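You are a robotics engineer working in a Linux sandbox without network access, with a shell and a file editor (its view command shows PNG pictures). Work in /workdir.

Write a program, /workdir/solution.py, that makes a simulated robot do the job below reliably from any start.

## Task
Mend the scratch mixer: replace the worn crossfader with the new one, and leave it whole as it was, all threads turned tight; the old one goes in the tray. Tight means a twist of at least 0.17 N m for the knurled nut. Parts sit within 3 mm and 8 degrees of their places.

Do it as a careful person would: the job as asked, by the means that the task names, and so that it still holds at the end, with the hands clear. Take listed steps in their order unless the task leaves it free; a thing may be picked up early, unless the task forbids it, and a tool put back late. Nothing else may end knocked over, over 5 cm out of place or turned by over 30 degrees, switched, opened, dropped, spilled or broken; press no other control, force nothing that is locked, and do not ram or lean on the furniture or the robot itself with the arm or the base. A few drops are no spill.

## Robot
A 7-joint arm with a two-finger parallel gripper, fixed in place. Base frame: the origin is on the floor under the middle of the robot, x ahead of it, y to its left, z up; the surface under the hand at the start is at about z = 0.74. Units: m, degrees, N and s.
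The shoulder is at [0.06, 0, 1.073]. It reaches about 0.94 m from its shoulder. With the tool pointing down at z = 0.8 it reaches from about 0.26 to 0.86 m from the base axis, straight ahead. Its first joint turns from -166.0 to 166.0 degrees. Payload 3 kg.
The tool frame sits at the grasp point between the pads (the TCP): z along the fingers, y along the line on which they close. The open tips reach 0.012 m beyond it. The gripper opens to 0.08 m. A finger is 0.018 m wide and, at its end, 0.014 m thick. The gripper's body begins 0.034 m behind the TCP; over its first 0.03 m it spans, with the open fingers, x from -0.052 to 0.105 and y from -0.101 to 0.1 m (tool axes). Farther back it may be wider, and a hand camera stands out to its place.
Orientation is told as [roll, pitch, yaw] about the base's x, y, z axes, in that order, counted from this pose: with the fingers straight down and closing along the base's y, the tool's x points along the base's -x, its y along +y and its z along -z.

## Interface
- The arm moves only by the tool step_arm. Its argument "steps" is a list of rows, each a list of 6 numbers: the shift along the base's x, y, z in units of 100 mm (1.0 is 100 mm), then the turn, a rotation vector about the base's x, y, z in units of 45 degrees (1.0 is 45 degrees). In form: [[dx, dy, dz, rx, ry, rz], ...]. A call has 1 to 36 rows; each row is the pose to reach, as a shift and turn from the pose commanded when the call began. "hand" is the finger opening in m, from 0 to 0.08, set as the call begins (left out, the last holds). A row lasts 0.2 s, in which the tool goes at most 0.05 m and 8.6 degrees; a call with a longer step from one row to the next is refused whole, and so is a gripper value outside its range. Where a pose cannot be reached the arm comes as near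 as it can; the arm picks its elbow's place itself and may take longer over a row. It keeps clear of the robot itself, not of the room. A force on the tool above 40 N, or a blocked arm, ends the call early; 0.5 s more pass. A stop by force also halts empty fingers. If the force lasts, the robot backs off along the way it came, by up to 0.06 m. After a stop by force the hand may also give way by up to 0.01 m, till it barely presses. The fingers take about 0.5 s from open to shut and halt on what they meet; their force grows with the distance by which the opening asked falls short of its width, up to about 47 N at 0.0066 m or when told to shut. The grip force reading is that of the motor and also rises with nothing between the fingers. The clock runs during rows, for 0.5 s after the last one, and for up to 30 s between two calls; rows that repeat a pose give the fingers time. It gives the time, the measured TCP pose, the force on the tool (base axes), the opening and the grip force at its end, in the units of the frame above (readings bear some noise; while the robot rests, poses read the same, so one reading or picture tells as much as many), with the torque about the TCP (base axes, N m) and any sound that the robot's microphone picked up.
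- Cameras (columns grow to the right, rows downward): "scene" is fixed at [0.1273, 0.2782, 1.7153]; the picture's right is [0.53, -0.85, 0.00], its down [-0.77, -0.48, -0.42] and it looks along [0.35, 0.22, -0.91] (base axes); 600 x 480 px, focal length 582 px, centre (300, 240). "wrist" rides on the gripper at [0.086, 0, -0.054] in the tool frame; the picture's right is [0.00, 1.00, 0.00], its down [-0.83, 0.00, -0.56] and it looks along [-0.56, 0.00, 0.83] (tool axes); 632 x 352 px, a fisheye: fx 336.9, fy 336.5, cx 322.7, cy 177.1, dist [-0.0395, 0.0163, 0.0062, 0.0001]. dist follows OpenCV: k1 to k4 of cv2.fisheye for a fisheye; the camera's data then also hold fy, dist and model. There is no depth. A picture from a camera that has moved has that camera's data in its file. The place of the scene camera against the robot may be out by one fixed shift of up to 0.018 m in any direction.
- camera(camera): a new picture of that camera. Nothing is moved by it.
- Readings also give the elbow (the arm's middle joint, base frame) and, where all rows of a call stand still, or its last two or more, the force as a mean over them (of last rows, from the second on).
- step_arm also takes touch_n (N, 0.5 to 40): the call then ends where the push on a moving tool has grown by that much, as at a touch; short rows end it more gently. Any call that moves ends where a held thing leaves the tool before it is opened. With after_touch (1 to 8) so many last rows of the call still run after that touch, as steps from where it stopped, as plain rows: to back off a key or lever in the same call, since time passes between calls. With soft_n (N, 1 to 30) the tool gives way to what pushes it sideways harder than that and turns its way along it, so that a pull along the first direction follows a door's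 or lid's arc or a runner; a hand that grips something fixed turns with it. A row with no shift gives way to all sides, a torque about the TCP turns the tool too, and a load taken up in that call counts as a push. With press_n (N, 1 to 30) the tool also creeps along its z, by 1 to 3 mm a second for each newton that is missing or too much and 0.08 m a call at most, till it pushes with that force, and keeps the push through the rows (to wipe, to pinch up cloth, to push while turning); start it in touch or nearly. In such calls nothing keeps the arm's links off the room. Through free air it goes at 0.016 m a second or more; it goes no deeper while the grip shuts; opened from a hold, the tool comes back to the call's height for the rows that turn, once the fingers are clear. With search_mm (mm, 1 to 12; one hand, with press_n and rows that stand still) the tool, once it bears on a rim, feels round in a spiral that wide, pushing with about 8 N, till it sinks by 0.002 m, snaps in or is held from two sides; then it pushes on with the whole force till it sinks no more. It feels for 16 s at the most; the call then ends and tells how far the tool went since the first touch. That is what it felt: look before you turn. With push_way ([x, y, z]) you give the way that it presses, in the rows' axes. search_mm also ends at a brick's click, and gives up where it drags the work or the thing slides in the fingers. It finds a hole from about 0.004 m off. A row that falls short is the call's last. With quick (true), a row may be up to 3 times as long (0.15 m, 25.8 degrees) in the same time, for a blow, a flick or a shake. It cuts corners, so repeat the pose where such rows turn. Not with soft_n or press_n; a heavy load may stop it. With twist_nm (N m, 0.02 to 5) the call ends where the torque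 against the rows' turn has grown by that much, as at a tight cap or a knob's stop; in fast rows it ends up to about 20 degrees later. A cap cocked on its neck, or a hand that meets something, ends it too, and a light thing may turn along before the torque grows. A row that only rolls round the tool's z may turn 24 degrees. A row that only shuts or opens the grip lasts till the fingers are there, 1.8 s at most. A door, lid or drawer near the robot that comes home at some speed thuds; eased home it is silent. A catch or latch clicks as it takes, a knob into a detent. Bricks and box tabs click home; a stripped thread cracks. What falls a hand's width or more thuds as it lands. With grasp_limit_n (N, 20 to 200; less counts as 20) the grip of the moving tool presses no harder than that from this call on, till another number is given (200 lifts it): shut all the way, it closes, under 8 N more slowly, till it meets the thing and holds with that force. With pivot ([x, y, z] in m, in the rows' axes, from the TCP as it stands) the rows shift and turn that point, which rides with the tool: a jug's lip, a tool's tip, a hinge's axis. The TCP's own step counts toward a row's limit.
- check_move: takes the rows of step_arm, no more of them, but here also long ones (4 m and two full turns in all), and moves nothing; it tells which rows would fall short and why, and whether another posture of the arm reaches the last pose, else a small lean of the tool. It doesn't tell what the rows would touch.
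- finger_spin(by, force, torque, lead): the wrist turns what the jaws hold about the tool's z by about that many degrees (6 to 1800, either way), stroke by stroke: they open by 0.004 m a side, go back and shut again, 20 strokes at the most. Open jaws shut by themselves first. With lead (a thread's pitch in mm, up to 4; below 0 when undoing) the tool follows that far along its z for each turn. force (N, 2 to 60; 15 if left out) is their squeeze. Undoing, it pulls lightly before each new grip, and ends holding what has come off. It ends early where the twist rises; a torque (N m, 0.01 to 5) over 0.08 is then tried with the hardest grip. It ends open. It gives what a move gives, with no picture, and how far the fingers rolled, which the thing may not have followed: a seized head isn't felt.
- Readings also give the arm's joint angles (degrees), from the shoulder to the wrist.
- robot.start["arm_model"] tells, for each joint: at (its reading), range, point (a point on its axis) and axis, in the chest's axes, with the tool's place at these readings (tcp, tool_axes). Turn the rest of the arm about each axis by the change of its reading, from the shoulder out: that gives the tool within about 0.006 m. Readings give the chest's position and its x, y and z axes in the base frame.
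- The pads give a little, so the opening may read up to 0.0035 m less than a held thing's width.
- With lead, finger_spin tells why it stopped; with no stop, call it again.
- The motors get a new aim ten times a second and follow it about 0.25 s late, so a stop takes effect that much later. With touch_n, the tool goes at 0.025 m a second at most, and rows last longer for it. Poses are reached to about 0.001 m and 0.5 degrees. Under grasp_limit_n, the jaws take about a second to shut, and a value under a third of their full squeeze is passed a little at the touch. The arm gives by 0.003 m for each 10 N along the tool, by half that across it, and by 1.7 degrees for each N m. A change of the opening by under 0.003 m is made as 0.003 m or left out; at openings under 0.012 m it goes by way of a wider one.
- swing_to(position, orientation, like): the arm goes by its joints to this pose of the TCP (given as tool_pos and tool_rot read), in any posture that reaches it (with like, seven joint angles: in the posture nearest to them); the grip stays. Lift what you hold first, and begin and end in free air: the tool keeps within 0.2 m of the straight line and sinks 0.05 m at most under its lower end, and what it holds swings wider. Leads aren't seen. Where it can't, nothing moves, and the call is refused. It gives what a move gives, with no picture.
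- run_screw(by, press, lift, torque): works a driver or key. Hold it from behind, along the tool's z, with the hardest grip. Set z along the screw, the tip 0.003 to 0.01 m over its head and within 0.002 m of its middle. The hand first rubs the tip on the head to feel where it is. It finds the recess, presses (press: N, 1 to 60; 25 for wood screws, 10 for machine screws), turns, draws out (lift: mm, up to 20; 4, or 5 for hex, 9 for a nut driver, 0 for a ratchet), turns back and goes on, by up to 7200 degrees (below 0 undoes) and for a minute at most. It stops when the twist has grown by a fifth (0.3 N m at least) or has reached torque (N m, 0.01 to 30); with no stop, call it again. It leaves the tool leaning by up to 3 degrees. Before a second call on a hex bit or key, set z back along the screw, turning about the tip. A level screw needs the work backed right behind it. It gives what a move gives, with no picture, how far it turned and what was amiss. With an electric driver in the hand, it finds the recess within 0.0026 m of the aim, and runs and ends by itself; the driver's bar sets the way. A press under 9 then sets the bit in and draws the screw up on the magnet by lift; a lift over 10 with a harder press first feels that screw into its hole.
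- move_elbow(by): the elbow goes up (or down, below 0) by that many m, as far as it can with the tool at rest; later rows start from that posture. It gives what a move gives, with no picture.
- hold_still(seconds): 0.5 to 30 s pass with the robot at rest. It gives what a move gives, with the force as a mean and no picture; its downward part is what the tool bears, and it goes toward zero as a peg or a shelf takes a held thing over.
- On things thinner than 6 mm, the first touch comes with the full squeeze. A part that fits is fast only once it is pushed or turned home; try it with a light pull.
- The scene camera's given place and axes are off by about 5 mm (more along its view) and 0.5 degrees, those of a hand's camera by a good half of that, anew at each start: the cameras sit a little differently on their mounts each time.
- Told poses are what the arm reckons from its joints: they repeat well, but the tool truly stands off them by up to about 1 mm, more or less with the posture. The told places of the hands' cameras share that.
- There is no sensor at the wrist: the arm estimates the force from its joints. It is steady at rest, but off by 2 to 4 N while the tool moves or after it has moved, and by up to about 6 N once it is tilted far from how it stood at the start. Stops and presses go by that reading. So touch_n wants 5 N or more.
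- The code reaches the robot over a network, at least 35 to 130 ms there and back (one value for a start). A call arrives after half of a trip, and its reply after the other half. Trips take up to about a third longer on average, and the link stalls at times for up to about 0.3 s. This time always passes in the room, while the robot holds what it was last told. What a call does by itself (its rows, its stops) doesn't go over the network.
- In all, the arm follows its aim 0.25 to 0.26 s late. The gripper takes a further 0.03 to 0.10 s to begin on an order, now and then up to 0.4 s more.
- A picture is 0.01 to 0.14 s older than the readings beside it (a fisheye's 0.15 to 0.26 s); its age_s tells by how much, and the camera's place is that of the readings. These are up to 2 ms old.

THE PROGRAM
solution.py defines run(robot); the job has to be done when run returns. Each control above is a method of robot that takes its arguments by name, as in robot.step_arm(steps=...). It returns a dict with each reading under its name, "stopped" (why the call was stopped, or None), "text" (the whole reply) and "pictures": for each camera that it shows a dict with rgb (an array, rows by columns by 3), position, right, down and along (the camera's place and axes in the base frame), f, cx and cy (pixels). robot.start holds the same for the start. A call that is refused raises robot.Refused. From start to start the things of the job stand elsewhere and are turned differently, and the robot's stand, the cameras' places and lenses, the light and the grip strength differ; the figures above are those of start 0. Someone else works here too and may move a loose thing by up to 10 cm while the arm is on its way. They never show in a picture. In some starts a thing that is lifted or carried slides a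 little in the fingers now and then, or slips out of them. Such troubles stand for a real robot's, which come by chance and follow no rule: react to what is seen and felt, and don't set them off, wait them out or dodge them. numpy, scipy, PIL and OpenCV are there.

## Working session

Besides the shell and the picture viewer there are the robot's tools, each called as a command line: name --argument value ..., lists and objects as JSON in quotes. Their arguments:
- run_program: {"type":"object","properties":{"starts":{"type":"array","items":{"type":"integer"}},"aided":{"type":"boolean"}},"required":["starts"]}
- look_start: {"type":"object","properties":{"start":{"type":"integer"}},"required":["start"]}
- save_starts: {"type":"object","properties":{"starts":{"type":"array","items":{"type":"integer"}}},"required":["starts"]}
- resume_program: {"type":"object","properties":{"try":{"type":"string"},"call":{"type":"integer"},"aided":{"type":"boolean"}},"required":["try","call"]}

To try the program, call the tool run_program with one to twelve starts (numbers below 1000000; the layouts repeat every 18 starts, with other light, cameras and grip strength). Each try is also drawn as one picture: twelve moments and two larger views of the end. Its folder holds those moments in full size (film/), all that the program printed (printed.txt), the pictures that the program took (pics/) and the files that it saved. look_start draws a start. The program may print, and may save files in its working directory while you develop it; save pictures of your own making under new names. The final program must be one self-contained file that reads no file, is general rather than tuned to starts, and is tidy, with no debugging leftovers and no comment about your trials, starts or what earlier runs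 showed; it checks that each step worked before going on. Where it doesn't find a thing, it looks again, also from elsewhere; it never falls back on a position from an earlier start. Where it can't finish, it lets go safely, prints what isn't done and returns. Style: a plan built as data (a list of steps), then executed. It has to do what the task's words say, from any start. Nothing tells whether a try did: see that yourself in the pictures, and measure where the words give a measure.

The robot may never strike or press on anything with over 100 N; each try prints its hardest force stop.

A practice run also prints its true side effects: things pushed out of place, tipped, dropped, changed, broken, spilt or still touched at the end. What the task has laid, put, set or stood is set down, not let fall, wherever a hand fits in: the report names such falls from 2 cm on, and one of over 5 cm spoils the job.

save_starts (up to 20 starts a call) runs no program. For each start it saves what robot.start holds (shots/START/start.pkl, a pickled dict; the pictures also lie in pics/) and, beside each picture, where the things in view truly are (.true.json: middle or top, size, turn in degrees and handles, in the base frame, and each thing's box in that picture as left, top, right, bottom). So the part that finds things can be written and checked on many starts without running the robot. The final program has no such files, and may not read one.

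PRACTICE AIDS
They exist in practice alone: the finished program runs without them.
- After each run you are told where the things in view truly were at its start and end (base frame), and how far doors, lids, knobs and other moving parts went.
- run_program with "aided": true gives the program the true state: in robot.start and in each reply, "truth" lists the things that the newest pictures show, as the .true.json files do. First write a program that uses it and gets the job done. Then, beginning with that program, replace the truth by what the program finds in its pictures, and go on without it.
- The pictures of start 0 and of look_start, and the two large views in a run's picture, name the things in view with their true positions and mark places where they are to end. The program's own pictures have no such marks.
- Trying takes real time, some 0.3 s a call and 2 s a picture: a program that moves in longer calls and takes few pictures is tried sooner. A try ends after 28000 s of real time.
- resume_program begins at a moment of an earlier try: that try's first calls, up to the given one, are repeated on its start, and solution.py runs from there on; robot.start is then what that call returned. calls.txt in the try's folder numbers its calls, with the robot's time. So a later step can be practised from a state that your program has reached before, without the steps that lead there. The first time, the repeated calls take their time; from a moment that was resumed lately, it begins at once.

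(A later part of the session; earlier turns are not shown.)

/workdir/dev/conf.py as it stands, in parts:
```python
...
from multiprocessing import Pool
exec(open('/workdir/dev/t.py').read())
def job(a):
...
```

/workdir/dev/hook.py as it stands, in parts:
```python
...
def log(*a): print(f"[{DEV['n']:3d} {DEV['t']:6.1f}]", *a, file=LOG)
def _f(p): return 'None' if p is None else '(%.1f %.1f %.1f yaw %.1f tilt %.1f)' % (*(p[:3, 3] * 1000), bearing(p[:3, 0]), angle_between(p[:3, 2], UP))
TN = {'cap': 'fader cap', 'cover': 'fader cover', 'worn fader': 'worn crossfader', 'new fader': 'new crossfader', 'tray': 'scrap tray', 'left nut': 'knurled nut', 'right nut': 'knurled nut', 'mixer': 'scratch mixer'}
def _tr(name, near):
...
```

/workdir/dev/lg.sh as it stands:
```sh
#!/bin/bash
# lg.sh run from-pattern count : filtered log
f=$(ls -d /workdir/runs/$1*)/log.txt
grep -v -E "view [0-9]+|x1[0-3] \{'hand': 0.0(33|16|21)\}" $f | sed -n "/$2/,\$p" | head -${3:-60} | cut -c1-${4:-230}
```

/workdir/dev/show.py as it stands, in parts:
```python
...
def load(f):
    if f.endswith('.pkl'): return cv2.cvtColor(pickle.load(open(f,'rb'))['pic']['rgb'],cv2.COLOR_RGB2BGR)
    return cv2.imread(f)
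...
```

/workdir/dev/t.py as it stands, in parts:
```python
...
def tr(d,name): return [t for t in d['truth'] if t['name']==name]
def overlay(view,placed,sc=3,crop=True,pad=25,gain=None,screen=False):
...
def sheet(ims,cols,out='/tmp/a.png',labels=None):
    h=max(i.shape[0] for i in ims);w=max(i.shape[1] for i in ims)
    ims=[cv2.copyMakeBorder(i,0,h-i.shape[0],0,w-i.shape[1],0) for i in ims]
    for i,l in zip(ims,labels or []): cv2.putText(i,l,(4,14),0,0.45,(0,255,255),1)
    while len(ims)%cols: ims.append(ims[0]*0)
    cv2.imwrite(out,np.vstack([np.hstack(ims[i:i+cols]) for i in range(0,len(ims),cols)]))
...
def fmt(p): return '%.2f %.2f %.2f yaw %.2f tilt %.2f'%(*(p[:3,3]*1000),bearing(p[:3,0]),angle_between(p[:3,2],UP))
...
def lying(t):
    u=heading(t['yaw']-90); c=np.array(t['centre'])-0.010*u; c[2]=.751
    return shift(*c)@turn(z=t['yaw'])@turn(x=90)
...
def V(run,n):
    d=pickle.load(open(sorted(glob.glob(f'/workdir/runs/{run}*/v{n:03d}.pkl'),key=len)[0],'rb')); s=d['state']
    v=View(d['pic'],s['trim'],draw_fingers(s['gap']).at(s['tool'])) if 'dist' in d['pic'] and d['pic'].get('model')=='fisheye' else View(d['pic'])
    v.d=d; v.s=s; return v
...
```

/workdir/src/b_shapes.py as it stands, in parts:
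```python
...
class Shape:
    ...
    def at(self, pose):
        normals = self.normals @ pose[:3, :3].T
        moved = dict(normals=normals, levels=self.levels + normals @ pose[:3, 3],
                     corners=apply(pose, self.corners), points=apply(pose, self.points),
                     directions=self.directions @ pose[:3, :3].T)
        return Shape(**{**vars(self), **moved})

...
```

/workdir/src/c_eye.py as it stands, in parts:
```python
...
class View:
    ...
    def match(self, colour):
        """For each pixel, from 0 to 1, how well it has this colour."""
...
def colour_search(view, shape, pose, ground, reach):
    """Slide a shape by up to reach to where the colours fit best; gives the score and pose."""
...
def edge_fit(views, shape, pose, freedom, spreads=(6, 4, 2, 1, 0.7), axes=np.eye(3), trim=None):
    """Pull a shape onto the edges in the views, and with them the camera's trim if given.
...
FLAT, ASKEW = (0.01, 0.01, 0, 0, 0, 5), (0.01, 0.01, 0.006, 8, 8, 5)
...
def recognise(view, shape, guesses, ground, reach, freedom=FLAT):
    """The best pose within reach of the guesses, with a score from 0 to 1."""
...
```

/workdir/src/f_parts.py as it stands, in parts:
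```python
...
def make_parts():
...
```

```bash
cd /workdir; dev/lg.sh 030_start36 "stand the new fader up" 200 240 | sed -E 's/ J [-0-9 ]+/ /' | grep -E "shows|sightings|SETB" | head -30 | cut -c1-250; grep -h "shows new fader" runs/030_start36/log.txt | head -3| cut -c1-200; echo; dev/lg.sh 030_start42 "find the mixer" 2000 200 | grep -E "=====|ELBOW|shows new" | cut -c1-150 | head -30;  grep -B12 -A6 "UNTWIST" runs/030_start43/log.txt | grep -E " J |UNTW|ELBOW" | cut -c1-250
```

```text
[ 89  161.2] sightings new fader []
[ 89  161.2] shows new fader False 0.00 [] (654.8 238.8 751.0 yaw 13.9 tilt 90.0) TRUE d=[-97.8, 18.0, -0.0] yaw 10.0 tilt 90
[ 92  162.9] sightings new fader [('0.54', '(752.3 222.4 751.0 yaw 10.9 tilt 90.0)'), ('0.35', '(463.7 325.5 803.0 yaw 20.5 tilt 47.0)'), ('0.34', '(583.7 146.4 749.8 yaw 68.6 tilt 0.0)')]
[ 95  166.5] sightings new fader [('0.53', '(750.5 221.9 751.0 yaw 10.6 tilt 90.0)')]
[ 95  166.5] shows new fader False 0.00 ['0.53', '0.43'] (654.8 238.8 751.0 yaw 13.9 tilt 90.0) TRUE d=[-97.8, 18.0, -0.0] yaw 10.0 tilt 90
[ 98  169.8] sightings new fader []
[ 98  169.8] shows new fader False 0.00 [] (654.8 238.8 751.0 yaw 13.9 tilt 90.0) TRUE d=[-97.8, 18.0, -0.0] yaw 10.0 tilt 90
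[101  173.1] sightings new fader [('0.54', '(752.1 220.0 751.0 yaw 10.2 tilt 90.0)')]
[103  177.6] sightings new fader [('0.48', '(746.5 221.6 751.0 yaw 10.6 tilt 90.0)'), ('0.35', '(751.3 300.8 748.0 yaw -90.6 tilt 47.0)'), ('0.32', '(400.7 344.8 804.8 yaw 58.4 tilt 0.0)')]
[106  185.2] sightings new fader []
[106  185.2] shows new fader False 0.00 [] (654.8 238.8 751.0 yaw 13.9 tilt 90.0) TRUE d=[-97.8, 18.0, -0.0] yaw 10.0 tilt 90
[108  189.3] sightings new fader []
[110  196.5] sightings new fader []
[114  201.8] sightings new fader [('0.46', '(750.5 224.7 751.0 yaw 11.5 tilt 90.0)'), ('0.33', '(435.1 344.7 803.0 yaw -25.6 tilt 47.0)'), ('0.32', '(428.9 376.5 806.0 yaw -18.1 tilt 90.0)')]
[117  207.3] sightings new fader [('0.33', '(454.1 401.5 803.0 yaw -33.6 tilt 47.0)')]
[117  207.3] shows new fader False 0.00 ['0.33', '0.26'] (654.8 238.8 751.0 yaw 13.9 tilt 90.0) TRUE d=[-97.8, 18.0, -0.0] yaw 10.0 tilt 90
[119  212.2] sightings new fader []
[119  212.2] !!!!! SETBACK the new fader is not to be found
[123  217.9] sightings new fader []
[123  217.9] shows new fader False 0.00 [] (654.8 238.8 751.0 yaw 13.9 tilt 90.0) TRUE d=[-97.8, 18.0, -0.0] yaw 10.0 tilt 90
[126  219.2] sightings new fader [('0.54', '(752.5 222.2 751.0 yaw 10.9 tilt 90.0)'), ('0.36', '(447.7 340.2 803.0 yaw 53.5 tilt 47.0)'), ('0.35', '(578.5 148.6 749.8 yaw 55.7 tilt 0.0)')]
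[129  223.0] sightings new fader [('0.53', '(751.7 221.5 751.0 yaw 10.5 tilt 90.0)')]
[129  223.0] shows new fader False 0.00 ['0.53', '0.43'] (654.8 238.8 751.0 yaw 13.9 tilt 90.0) TRUE d=[-97.8, 18.0, -0.0] yaw 10.0 tilt 90
[132  226.1] sightings new fader [('0.32', '(467.9 399.8 803.0 yaw -18.8 tilt 47.0)')]
[132  226.1] shows new fader False 0.04 ['0.32', '0.22'] (654.8 238.8 751.0 yaw 13.9 tilt 90.0) TRUE d=[-97.8, 18.0, -0.0] yaw 10.0 tilt 90
[135  229.9] sightings new fader [('0.54', '(751.8 221.3 751.0 yaw 10.5 tilt 90.0)'), ('0.35', '(532.6 370.5 804.8 yaw 91.7 tilt 0.0)')]
[138  234.1] sightings new fader []
[138  234.1] shows new fader False 0.00 [] (654.8 238.8 751.0 yaw 13.9 tilt 90.0) TRUE d=[-97.8, 18.0, -0.0] yaw 10.0 tilt 90
[140  237.6] sightings new fader [('0.46', '(746.7 224.7 751.0 yaw 10.7 tilt 90.0)'), ('0.35', '(741.1 303.1 749.8 yaw 92.1 tilt 0.0)')]
[143  245.7] sightings new fader []
[ 34   50.0] shows new fader True 0.66 ['0.66', '0.56'] (654.8 238.8 751.0 yaw 13.9 tilt 90.0) TRUE d=[-0.8, 1.0, -0.0] yaw 13.0 tilt 90
[ 89  161.2] shows new fader False 0.00 [] (654.8 238.8 751.0 yaw 13.9 tilt 90.0) TRUE d=[-97.8, 18.0, -0.0] yaw 10.0 tilt 90
[ 95  166.5] shows new fader False 0.00 ['0.53', '0.43'] (654.8 238.8 751.0 yaw 13.9 tilt 90.0) TRUE d=[-97.8, 18.0, -0.0] yaw 10.0 tilt 90

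[  0    0.0] ===== find the mixer, the tray and the new fader
[ 12   14.5] ELBOW OUT
[ 31   49.1] shows new fader True 0.76 ['0.76', '0.69'] (616.4 206.2 751.0 yaw 41.2 tilt 90.0) TRUE d=[0.0, 0.6, 0.0] yaw 41.0 tilt 90
[ 31   49.1] ===== pull off the cap
[ 46   70.2] ===== undo the right nut
[ 83  157.5] ===== stand the new fader up
[ 86  159.5] shows new fader True 0.71 ['0.71', '0.69'] (616.5 206.5 751.0 yaw 41.2 tilt 90.0) TRUE d=[0.2, 0.9, 0.0] yaw 41.0 tilt 90
[ 89  162.4] shows new fader True 0.79 [] (616.4 206.0 751.0 yaw 41.1 tilt 90.0) TRUE d=[0.1, 0.4, 0.0] yaw 41.0 tilt 90
[102  179.6] shows new fader True 0.78 [] (453.3 156.7 751.0 yaw 14.8 tilt 90.2) TRUE d=[-0.1, 0.9, -0.0] yaw 15.0 tilt 90
[105  181.6] shows new fader True 0.74 ['0.74', '0.65'] (453.2 156.6 751.0 yaw 14.6 tilt 90.2) TRUE d=[-0.2, 0.8, -0.0] yaw 15.0 tilt 90
[108  184.3] shows new fader True 0.76 [] (453.0 156.3 751.0 yaw 14.8 tilt 90.2) TRUE d=[-0.4, 0.6, -0.0] yaw 15.0 tilt 90
[121  199.2] shows new fader True 0.79 [] (452.8 156.4 751.0 yaw 15.0 tilt 90.1) TRUE d=[-0.6, 0.6, -0.0] yaw 15.0 tilt 90
[124  201.2] shows new fader True 0.74 ['0.75', '0.65'] (452.8 156.2 751.0 yaw 14.8 tilt 90.1) TRUE d=[-0.6, 0.4, -0.0] yaw 15.0 tilt 90
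[127  203.8] shows new fader True 0.78 [] (453.3 156.5 751.0 yaw 15.0 tilt 90.1) TRUE d=[-0.1, 0.8, -0.0] yaw 15.0 tilt 90
[140  218.6] shows new fader True 0.78 [] (452.9 157.1 751.0 yaw 15.0 tilt 89.7) TRUE d=[-0.5, 0.4, 0.1] yaw 15.0 tilt 90
[143  220.7] shows new fader True 0.76 ['0.76', '0.66'] (452.9 156.9 751.0 yaw 14.8 tilt 89.7) TRUE d=[-0.6, 0.1, 0.1] yaw 15.0 tilt 90
[146  224.9] shows new fader True 0.78 [] (453.5 157.0 751.0 yaw 14.7 tilt 89.7) TRUE d=[0.0, 0.2, 0.1] yaw 15.0 tilt 90
[147  226.0] ELBOW OUT
[165  249.4] shows new fader True 0.66 [] (436.5 270.7 755.0 yaw 170.8 tilt 0.2) TRUE d=[0.5, 1.7, 0.1] yaw 170.0 tilt 0
[165  249.4] ===== undo the left nut
[202  336.6] ===== lift off the cover
[217  359.6] ===== put the worn fader in the tray
[237  384.0] ===== plug in the new fader
[240  386.8] shows new fader True 0.73 [] (436.2 270.1 755.0 yaw 170.4 tilt 0.2) TRUE d=[0.2, 1.0, 0.1] yaw 170.0 tilt 0
[243  389.6] shows new fader True 0.79 [] (436.3 270.2 755.0 yaw 170.3 tilt 0.2) TRUE d=[0.3, 1.2, 0.1] yaw 170.0 tilt 0
[258  411.5] ===== put the cover back
[278  437.8] ===== do the left nut up tight
[332  556.0] ===== do the right nut up tight
[386  670.9] ===== push the cap on
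[406  693.3] ===== take the hand away
[119  209.2]    x1  [702.6, 129.0, 811.1] [-0.3, 52.3, 164.3] F [0.8, 0.6, -0.1] gap 80.0 J 40 51 -17 115 47 -32 -181 
[121  210.4]    x2 {'hand': 0.08} [704.0, 128.6, 792.1] [-0.2, 52.0, 164.3] F [0.4, -1.2, -1.0] gap 80.0 J 43 54 -20 114 44 -31 -175 
[122  213.3]    x12 {'touch_n': 7} [703.9, 128.9, 757.1] [-0.2, 52.0, 164.3] F [0.0, 0.7, -0.6] gap 80.0 J 45 61 -24 112 39 -31 -165 
[123  214.8]    x1 {'hand': 0} [703.9, 128.9, 757.0] [-0.2, 52.0, 164.3] F [-0.5, 1.2, -1.6] gap 73.6 J 45 61 -24 112 39 -31 -165 
[125  216.5]    x5  [704.2, 128.8, 811.8] [-0.2, 52.0, 164.3] F [-1.1, -0.1, 0.1] gap 73.6 J 49 53 -28 118 39 -28 -167 
[128  220.8]    x18  [486.1, 127.0, 864.5] [0.1, 0.1, 59.6] F [0.4, 0.9, -0.2] gap 73.6 J 104 53 -82 141 70 58 -89 
[128  220.8] UNTWIST [104.0, 53.9, -82.7, 141.9, 70.4, 58.3, -89.4]
[129  224.0]    x13  [485.9, 126.7, 1039.9] [0.0, 0.0, 59.7] F [0.3, -1.2, 2.3] gap 73.6 J 116 54 -111 136 50 77 -82 
[130  226.1]    x7  [485.8, 127.0, 865.4] [0.0, 0.0, 59.7] F [-1.2, 0.5, -0.1] gap 73.6 J 104 53 -82 142 70 57 -89 
[130  226.1] ELBOW OUT
[131  228.4]    move_elbow {'by': 0.3} [485.7, 126.7, 864.9] [0.0, 0.0, 59.7] F [1.4, -1.0, -2.1] gap 73.6 J 58 7 -40 148 10 26 -50 out of reach, approached as far as the arm can: row 1
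[132  229.2]    x1  [485.7, 126.8, 864.9] [0.0, 0.0, 59.7] F [1.3, -1.1, -2.1] gap 73.6 J 58 7 -40 148 10 26 -50 
```

```bash
cd /workdir; cat dev/t.py | head -50; grep -E "^\[ 95 .*view" runs/030_start36/log.txt; grep -n "shows new fader True" runs/030_start36/log.txt | head -3 | cut -c1-200; dev/lg.sh 030_start42 "stand the new fader up" 90 200 | grep -E "cost" | cut -c1-150
```

```text
import sys,pickle,json,time,glob
sys.path.insert(0,'/workdir/dev')
for _f in sorted(glob.glob('/workdir/src/[a-y]_*.py')): exec(compile(open(_f).read(),_f,'exec'))
def L(run,tag): return pickle.load(open(f'/workdir/runs/{run}/{tag}.pkl','rb'))
def toolpose(d):
    T=np.eye(4); T[:3,:3]=d['R']; T[:3,3]=d['p']; return T
def mkview(d,trim=np.eye(4)): return View(d['pic'],trim,draw_fingers(d['gap']).at(toolpose(d)))
def tr(d,name): return [t for t in d['truth'] if t['name']==name]
def overlay(view,placed,sc=3,crop=True,pad=25,gain=None,screen=False):
    ch,n,st,s=edge_profiles(view,placed,6); uv=view.project(placed.points[ch])
    rgb=view.rgb-2; lo=np.zeros(2,int); hi=view.size
    if crop and len(uv): lo=np.maximum(uv.min(0)-pad,0).astype(int); hi=np.minimum(uv.max(0)+pad,view.size).astype(int)
    im=rgb[lo[1]:hi[1],lo[0]:hi[0]]; im=im*(gain or 200/np.percentile(im,99))
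    if screen: im=im.copy(); im[view.hidden()[lo[1]:hi[1],lo[0]:hi[0]]]+=[0,0,50]
    if sc>20: sc=sc/max(im.shape[:2])
    im=cv2.resize(im.clip(0,255).astype(np.uint8)[...,::-1],None,fx=sc,fy=sc,interpolation=cv2.INTER_CUBIC)
    if len(uv):
        p,w=edge_peaks(st,s); sup=(w*np.exp(-.5*(p/1.2)**2)).max(1)
        for q,k in zip(uv,sup): cv2.circle(im,tuple(np.int32(((q-lo+.5)*sc-.5)*16)),16,(0,int(255*k),int(255*(1-k))),-1,cv2.LINE_AA,4)
    return im
def sheet(ims,cols,out='/tmp/a.png',labels=None):
    h=max(i.shape[0] for i in ims);w=max(i.shape[1] for i in ims)
    ims=[cv2.copyMakeBorder(i,0,h-i.shape[0],0,w-i.shape[1],0) for i in ims]
    for i,l in zip(ims,labels or []): cv2.putText(i,l,(4,14),0,0.45,(0,255,255),1)
    while len(ims)%cols: ims.append(ims[0]*0)
    cv2.imwrite(out,np.vstack([np.hstack(ims[i:i+cols]) for i in range(0,len(ims),cols)]))
def whole(cap=True,nuts=True,cover=True):
    s=[draw_mixer(),draw_fader('rust','any').at(shift(z=.055))]
    if cover: s.append(draw_cover().at(shift(z=.055)))
    if nuts: s+=[draw_nut().at(shift(x,0,.073)) for x in (-.051,.051)]
    if cap: s.append(draw_cap().at(shift(z=.075)))
    return Shape.join(*s)
def fmt(p): return '%.2f %.2f %.2f yaw %.2f tilt %.2f'%(*(p[:3,3]*1000),bearing(p[:3,0]),angle_between(p[:3,2],UP))
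def fmtt(t): return str(np.round(t[:3,3]*1000,2))+str(np.round(turn_between(np.eye(4),t),2))

def lying(t):
    u=heading(t['yaw']-90); c=np.array(t['centre'])-0.010*u; c[2]=.751
    return shift(*c)@turn(z=t['yaw'])@turn(x=90)
def truth(s):
    T = {}
    for c in ['scene', 'wrist']:
        for t in json.load(open(f'/workdir/shots/{s}/pics/000_{c}.true.json'))['things']: T[t['name']] = t
    return T
def start(s): return pickle.load(open(f'/workdir/shots/{s}/start.pkl', 'rb'))
def err(p,q,per=360): return 'none' if p is None else '%.1f/%.1f'%(apart(p[:3,3],q[:3,3])*1000,wrap(bearing(p[:3,0])-bearing(q[:3,0]),per))

def V(run,n):
    d=pickle.load(open(sorted(glob.glob(f'/workdir/runs/{run}*/v{n:03d}.pkl'),key=len)[0],'rb')); s=d['state']
    v=View(d['pic'],s['trim'],draw_fingers(s['gap']).at(s['tool'])) if 'dist' in d['pic'] and d['pic'].get('model')=='fisheye' else View(d['pic'])
    v.d=d; v.s=s; return v
[ 95  166.5]    view 23 wrist
47:[ 34   50.0] shows new fader True 0.66 ['0.66', '0.56'] (654.8 238.8 751.0 yaw 13.9 tilt 90.0) TRUE d=[-0.8, 1.0, -0.0] yaw 13.0 tilt 90
245:[172  292.0] shows new fader True 0.00 ['0.57', '0.46'] (752.3 220.5 751.0 yaw 10.4 tilt 90.0) TRUE d=[-0.9, -0.4, 0.0] yaw 10.0 tilt 90
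250:[175  295.6] shows new fader True 0.71 [] (751.7 219.2 751.0 yaw 10.2 tilt 90.0) TRUE d=[-1.5, -1.7, 0.0] yaw 10.0 tilt 90
[ 84  157.5] chose cost 0.09 (best 0.09) (565.9 180.4 865.0 yaw -117.3 tilt 180.0) wind 0
[ 86  159.5] none of cost 15.97
[ 87  159.5] chose cost 5.63 (best 5.63) (621.1 201.2 766.0 yaw -138.8 tilt 180.0) wind -22
[ 95  169.2] chose cost 0.67 (best 0.67) (456.9 146.3 757.0 yaw 105.0 tilt 128.0) wind -138
[103  179.6] chose cost 0.01 (best 0.01) (455.9 146.9 865.0 yaw -117.1 tilt 180.0) wind 0
[105  181.6] none of cost 4.61
[106  181.6] chose cost 0.16 (best 0.16) (455.0 149.8 766.0 yaw -165.4 tilt 179.8) wind -49
[114  191.1] chose cost 0.68 (best 0.68) (456.9 146.3 757.0 yaw 105.0 tilt 128.0) wind -138
[122  199.2] chose cost 0.01 (best 0.01) (455.4 146.6 865.0 yaw -117.2 tilt 180.0) wind 0
[124  201.2] none of cost 4.60
[125  201.2] chose cost 0.16 (best 0.16) (454.6 149.4 766.0 yaw -165.2 tilt 179.9) wind -48
[133  210.6] chose cost 0.68 (best 0.68) (456.9 146.3 757.0 yaw 105.0 tilt 128.0) wind -138
[141  218.6] chose cost 0.01 (best 0.01) (455.5 147.4 865.0 yaw -117.1 tilt 180.0) wind 0
[144  220.7] chose cost 0.57 (best 0.57) (455.7 146.3 757.1 yaw 104.7 tilt 128.3) wind -138
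[154  234.3] chose cost 0.55 (best 0.55) (436.2 260.6 766.0 yaw -90.0 tilt 141.1) wind 14
[155  234.3] chose cost 0.01 (best 0.01) (435.8 269.0 865.0 yaw -103.3 tilt 180.0) wind 0
[158  239.3] chose cost 0.73 (best 0.73) (434.7 261.8 765.0 yaw -99.4 tilt 139.2) wind 4
```

```bash
cd /workdir; sed -n 50,80p dev/t.py; cat > /tmp/x.py <<'E'
exec(open('/workdir/dev/t.py').read())
v=V('030_start36',23)
parts=make_parts(); p=parts['new fader']
t=tr(v.d,'new crossfader')[0]
pose=lying(t)
sc,po=recognise(v,p.shape,[pose],'table',0.015); print(sc, fmt(po), edge_fit([v],p.shape,po,FLAT)[1], colour_search(v,p.shape,po,'table',0)[0])
full=cv2.resize((v.rgb*200/np.percentile(v.rgb,99)).clip(0,255).astype(np.uint8)[...,::-1],None,fx=1,fy=1)
m=lambda c: cv2.cvtColor(np.uint8(v.match(c)*255),cv2.COLOR_GRAY2BGR)
sheet([full,overlay(v,p.shape.at(po),sc=400),m('grey'),m('table')],2)
E
python3 /tmp/x.py
```

```text
    v.d=d; v.s=s; return v
def shop_of(run,n):
    v=V(run,n); s=v.s; shop=Workshop.__new__(Workshop); shop.parts=make_parts(); shop.trim=s['trim']; shop.mixer=s['mixer']
    for k,p in s['parts'].items(): vars(shop.parts[k]).update(p)
    for p in shop.parts.values(): p.grip=p.top_grip
    class A: pass
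    a=shop.arm=A(); a.load=s['load'] and shop.parts[s['load']]; a.pose=a.aim=s['tool']; a.gap=s['gap']; a.shoulder=np.array([.06,0,1.073]); a.can_reach=lambda t:True
    b=sorted(glob.glob(f'/workdir/runs/{run}*/bench.pkl'),key=len)
    if b: shop.bench=Bench.__new__(Bench); vars(shop.bench).update(pickle.load(open(b[0],'rb')))
    return shop,v
def draw_map(shop,marks=(),sc=3):
    h=shop.bench.with_things(shop.things()); im=np.zeros(h.shape+(3,),np.uint8); im[shop.bench.table]=(60,90,60)
    im[h>0]=cv2.applyColorMap(np.uint8(np.clip(h/.1,0,1)*255),cv2.COLORMAP_JET)[h>0]
    im=cv2.resize(im,None,fx=sc,fy=sc,interpolation=cv2.INTER_NEAREST)
    for pts,col in marks:
        for p in pts: q=((p[:2]-shop.bench.corner)/shop.bench.CELL+.5)*sc; cv2.circle(im,(int(q[1]),int(q[0])),1,col,-1)
    a=shop.bench.cells(np.array([.15,-.45]))*sc; b=shop.bench.cells(np.array([1.0,.85]))*sc
    return im[a[0]:b[0],a[1]:b[1]][::-1,::-1].copy()
0.5241254244016492 750.45 221.90 751.00 yaw 10.58 tilt 90.00 0.6432249329518569 0.6641788503358484
```

View /tmp/a.png

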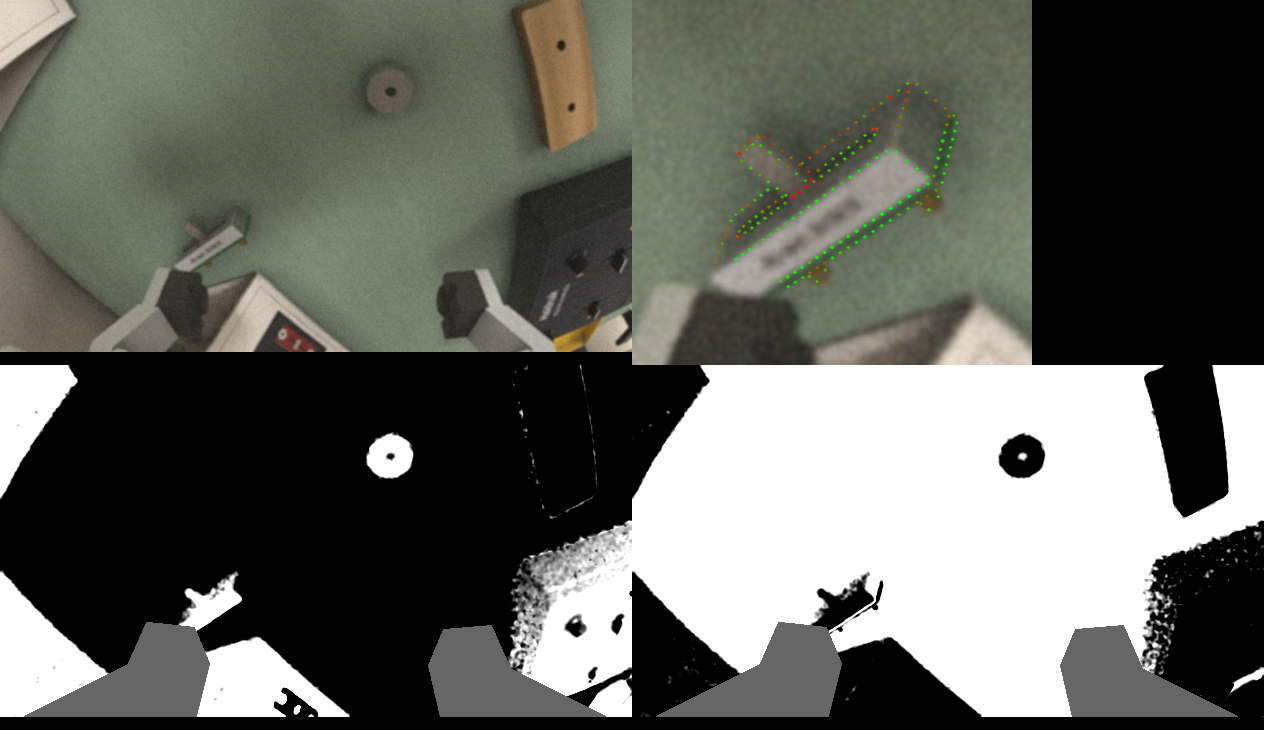

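```bash
cd /workdir; cat > /tmp/x.py <<'E'
import re,glob,pickle,collections,numpy as np
TN = {'cap': 'fader cap', 'cover': 'fader cover', 'worn fader': 'worn crossfader', 'new fader': 'new crossfader', 'tray': 'scrap tray', 'left nut': 'knurled nut', 'right nut': 'knurled nut'}
T=collections.defaultdict(list);F=collections.defaultdict(list)
for f in sorted(glob.glob('runs/02[2-7]*/log.txt')+glob.glob('runs/030*/log.txt')):
    n=None
    for l in open(f):
        m=re.search(r'view (\d+) wrist',l)
        if m: n=int(m[1])
        m=re.search(r'sightings ([a-z ]+) \[(.*)\]',l)
        if m and m[2]:
            try: d=pickle.load(open(f.replace('log.txt','v%03d.pkl'%n),'rb'))
            except Exception: continue
            ts=[np.array(t.get('centre',t.get('top'))) for t in d['truth'] if t['name']==TN[m[1]]]
            for s,x,y in re.findall(r"\('([\d.]+)', '\(([-\d.]+) ([-\d.]+)",m[2]):
                if not ts: continue
                ok=min(np.hypot(t[0]*1000-float(x),t[1]*1000-float(y)) for t in ts)<25
                (T if ok else F)[m[1].split()[-1] if 'nut' in m[1] else m[1]].append((float(s),f[5:16],n))
for k in T:
    print(k,'true n',len(T[k]),'low',[x for x in sorted(T[k])[:8]]); print('   false n',len(F[k]),sorted(F[k])[::-1][:6])
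E
python3 /tmp/x.py
```

```text
tray true n 183 low [(0.21, '027_start26', 12), (0.23, '030_start43', 17), (0.24, '027_start24', 12), (0.27, '030_start42', 12), (0.28, '027_start24', 12), (0.28, '030_start33', 12), (0.29, '030_start42', 12), (0.29, '030_start43', 17)]
   false n 22 [(0.39, '024_start23', 12), (0.32, '023_start15', 12), (0.27, '024_start20', 12), (0.26, '030_start39', 12), (0.26, '027_start26', 12), (0.25, '027_start31', 12)]
new fader true n 216 low [(0.44, '030_start36', 13), (0.44, '030_start36', 45), (0.45, '024_start19', 13), (0.46, '030_start36', 30), (0.46, '030_start36', 39), (0.47, '030_start37', 13), (0.48, '030_start36', 26), (0.49, '024_start19', 13)]
   false n 221 [(0.52, '027_start26', 13), (0.48, '027_start28', 13), (0.47, '030_start38', 13), (0.46, '030_start44', 13), (0.46, '030_start44', 13), (0.45, '030_start38', 13)]
nut true n 164 low [(0.31, '023_start12', 87), (0.32, '023_start12', 54), (0.32, '023_start12', 95), (0.33, '023_start12', 80), (0.34, '023_start12', 67), (0.35, '023_start12', 41), (0.35, '023_start12', 76), (0.35, '023_start12', 93)]
   false n 122 [(0.57, '023_start12', 77), (0.55, '023_start12', 94), (0.52, '023_start12', 85), (0.51, '023_start12', 68), (0.5, '023_start12', 40), (0.49, '023_start12', 73)]
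worn fader true n 44 low [(0.27, '023_start13', 47), (0.27, '023_start13', 69), (0.27, '023_start13', 87), (0.27, '023_start13', 87), (0.27, '023_start13', 112), (0.28, '023_start13', 47), (0.28, '023_start13', 108), (0.28, '023_start13', 112)]
   false n 79 [(0.34, '023_start13', 61), (0.33, '023_start13', 113), (0.32, '023_start13', 137), (0.32, '023_start13', 101), (0.32, '023_start13', 88), (0.32, '023_start13', 75)]
cover true n 95 low [(0.33, '023_start14', 84), (0.33, '023_start14', 93), (0.33, '023_start14', 93), (0.33, '023_start14', 109), (0.34, '023_start14', 74), (0.34, '023_start14', 82), (0.34, '023_start14', 82), (0.34, '023_start14', 111)]
   false n 5 [(0.37, '023_start14', 79), (0.35, '023_start14', 72), (0.35, '023_start14', 72), (0.33, '023_start14', 114), (0.33, '023_start14', 91)]
cap true n 39 low [(0.52, '027_start33', 72), (0.62, '024_start19', 64), (0.62, '030_start37', 64), (0.64, '027_start33', 77), (0.65, '024_start13', 64), (0.65, '030_start36', 93), (0.66, '027_start33', 79), (0.68, '027_start30', 66)]
   false n 5 [(0.62, '030_start34', 79), (0.45, '030_start34', 79), (0.38, '024_start23', 70), (0.36, '030_start34', 79), (0.34, '030_start34', 79)]
```

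```bash
cd /workdir; grep -A4 "view 79 " runs/030_start34/log.txt | cut -c1-330; dev/lg.sh 030_start34 "plug in the new" 150 200 | grep -E "shows|SETB|cost|=====" | grep -v 865.0 | head -32 | cut -c1-170
```

```text
[410  710.3]    view 79 wrist
[410  710.3] sightings cap [('0.70', '(758.6 19.9 740.0 yaw 132.5 tilt 0.0)'), ('0.62', '(613.4 272.5 806.9 yaw -141.4 tilt 90.0)'), ('0.45', '(532.4 216.6 806.9 yaw -169.3 tilt 90.0)'), ('0.36', '(593.9 245.8 806.9 yaw 150.8 tilt 90.0)'), ('0.34', '(704.6 -125.0 751.9 yaw 39.3 tilt 90.0)')]
[411  710.3] chose cost 0.07 (best 0.07) (698.6 18.3 865.0 yaw -133.5 tilt 180.0) wind 0
[412  714.2]    x3 {'hand': 0.08} [698.4, 18.1, 865.0] [0.0, 0.0, 46.7] F [1.8, -1.1, 3.5] gap 79.5 J -4 31 7 107 -5 42 -41 
[413  714.2]    view 80 wrist
[195  341.3] ===== plug in the new fader
[198  344.2] shows new fader True 0.70 [] (685.3 124.8 755.0 yaw -159.5 tilt 0.2) TRUE d=[-0.7, -1.2, 0.1] yaw -160.0 tilt 0
[199  344.2] chose cost 0.29 (best 0.29) (685.3 124.8 769.0 yaw -159.5 tilt 179.8) wind -35
[201  346.9] shows new fader True 0.81 [] (684.9 125.6 755.0 yaw -159.5 tilt 0.2) TRUE d=[-1.1, -0.4, 0.1] yaw -160.0 tilt 0
[206  353.6] !!!!! SETBACK the new fader slipped out of the fingers
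[211  357.1] shows new fader True 0.00 ['0.67', '0.57'] (689.7 109.2 751.0 yaw 16.9 tilt 90.0) TRUE d=[-0.4, -1.5, 0.0] yaw -163.0 tilt 90
[211  357.1] none of cost 6.68
[212  357.1] chose cost 0.33 (best 0.33) (691.7 102.5 759.0 yaw -73.1 tilt 180.0) wind 53
[214  360.7] shows new fader True 0.76 [] (689.5 108.6 751.0 yaw 16.9 tilt 90.0) TRUE d=[-0.5, -2.0, 0.0] yaw -163.0 tilt 90
[220  367.8] chose cost 0.79 (best 0.79) (664.7 8.1 757.0 yaw 90.0 tilt 128.0) wind -136
[227  377.8] shows new fader True 0.77 [] (664.0 18.4 751.0 yaw 0.1 tilt 90.0) TRUE d=[0.0, -0.7, -0.0] yaw 180.0 tilt 90
[230  379.9] shows new fader True 0.76 ['0.76', '0.67'] (663.5 18.4 751.0 yaw 0.4 tilt 90.0) TRUE d=[-0.4, -0.7, -0.0] yaw 180.0 tilt 90
[231  379.9] chose cost 0.49 (best 0.49) (663.6 7.4 757.0 yaw 90.2 tilt 128.0) wind -135
[233  384.5] shows new fader True 0.80 [] (664.0 20.4 751.0 yaw 0.1 tilt 90.0) TRUE d=[0.1, 1.3, -0.0] yaw 180.0 tilt 90
[239  391.6] chose cost 0.31 (best 0.31) (687.1 120.9 764.6 yaw -70.4 tilt 141.6) wind 55
[242  396.5] shows right nut True 0.81 ['0.81', '0.72'] (679.2 150.5 740.0 yaw -90.1 tilt 0.0) TRUE d=[-0.8, -0.5, -0.5] yaw -66.0 tilt 0
[243  396.5] chose cost 1.07 (best 1.07) (478.8 84.6 764.6 yaw -140.4 tilt 141.6) wind -15
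[250  406.6] shows new fader True 0.69 [] (483.8 88.4 755.0 yaw 129.8 tilt 0.2) TRUE d=[0.8, 0.5, 0.1] yaw -50.0 tilt 0
[253  409.1] shows new fader True 0.68 [] (482.4 87.1 755.0 yaw 129.7 tilt 0.2) TRUE d=[-0.6, -0.8, 0.1] yaw -50.0 tilt 0
[254  409.1] chose cost 0.22 (best 0.22) (482.4 87.2 769.0 yaw 129.7 tilt 179.8) wind -106
[256  412.7] shows new fader True 0.77 [] (481.9 87.5 755.0 yaw 129.8 tilt 0.2) TRUE d=[-1.1, -0.5, 0.1] yaw -50.0 tilt 0
[271  438.0] ===== put the cover back
[274  440.5] shows cover True 0.85 ['0.85', '0.77'] (522.8 -12.0 740.0 yaw -179.9 tilt 0.0) TRUE d=[-1.2, -0.0, 0.0] yaw 180.0 tilt 0
[275  440.5] chose cost 0.17 (best 0.17) (522.8 -12.0 755.0 yaw -179.9 tilt 180.0) wind -44
[277  443.3] shows cover True 0.80 [] (522.6 -12.3 740.0 yaw 180.0 tilt 0.0) TRUE d=[-1.4, -0.3, 0.0] yaw 180.0 tilt 0
[291  463.5] ===== do the left nut up tight
[294  465.9] shows left nut True 0.83 ['0.82', '0.73'] (483.8 88.6 740.0 yaw -136.3 tilt 0.1) TRUE d=[-1.1, -0.4, -0.5] yaw -132.0 tilt 0
[295  465.9] chose cost 0.08 (best 0.08) (483.9 88.6 756.0 yaw -106.3 tilt 179.9) wind 18
[297  468.8] shows left nut True 0.77 [] (484.2 88.3 740.0 yaw -102.6 tilt 0.1) TRUE d=[-0.8, -0.7, -0.5] yaw -132.0 tilt 0
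```

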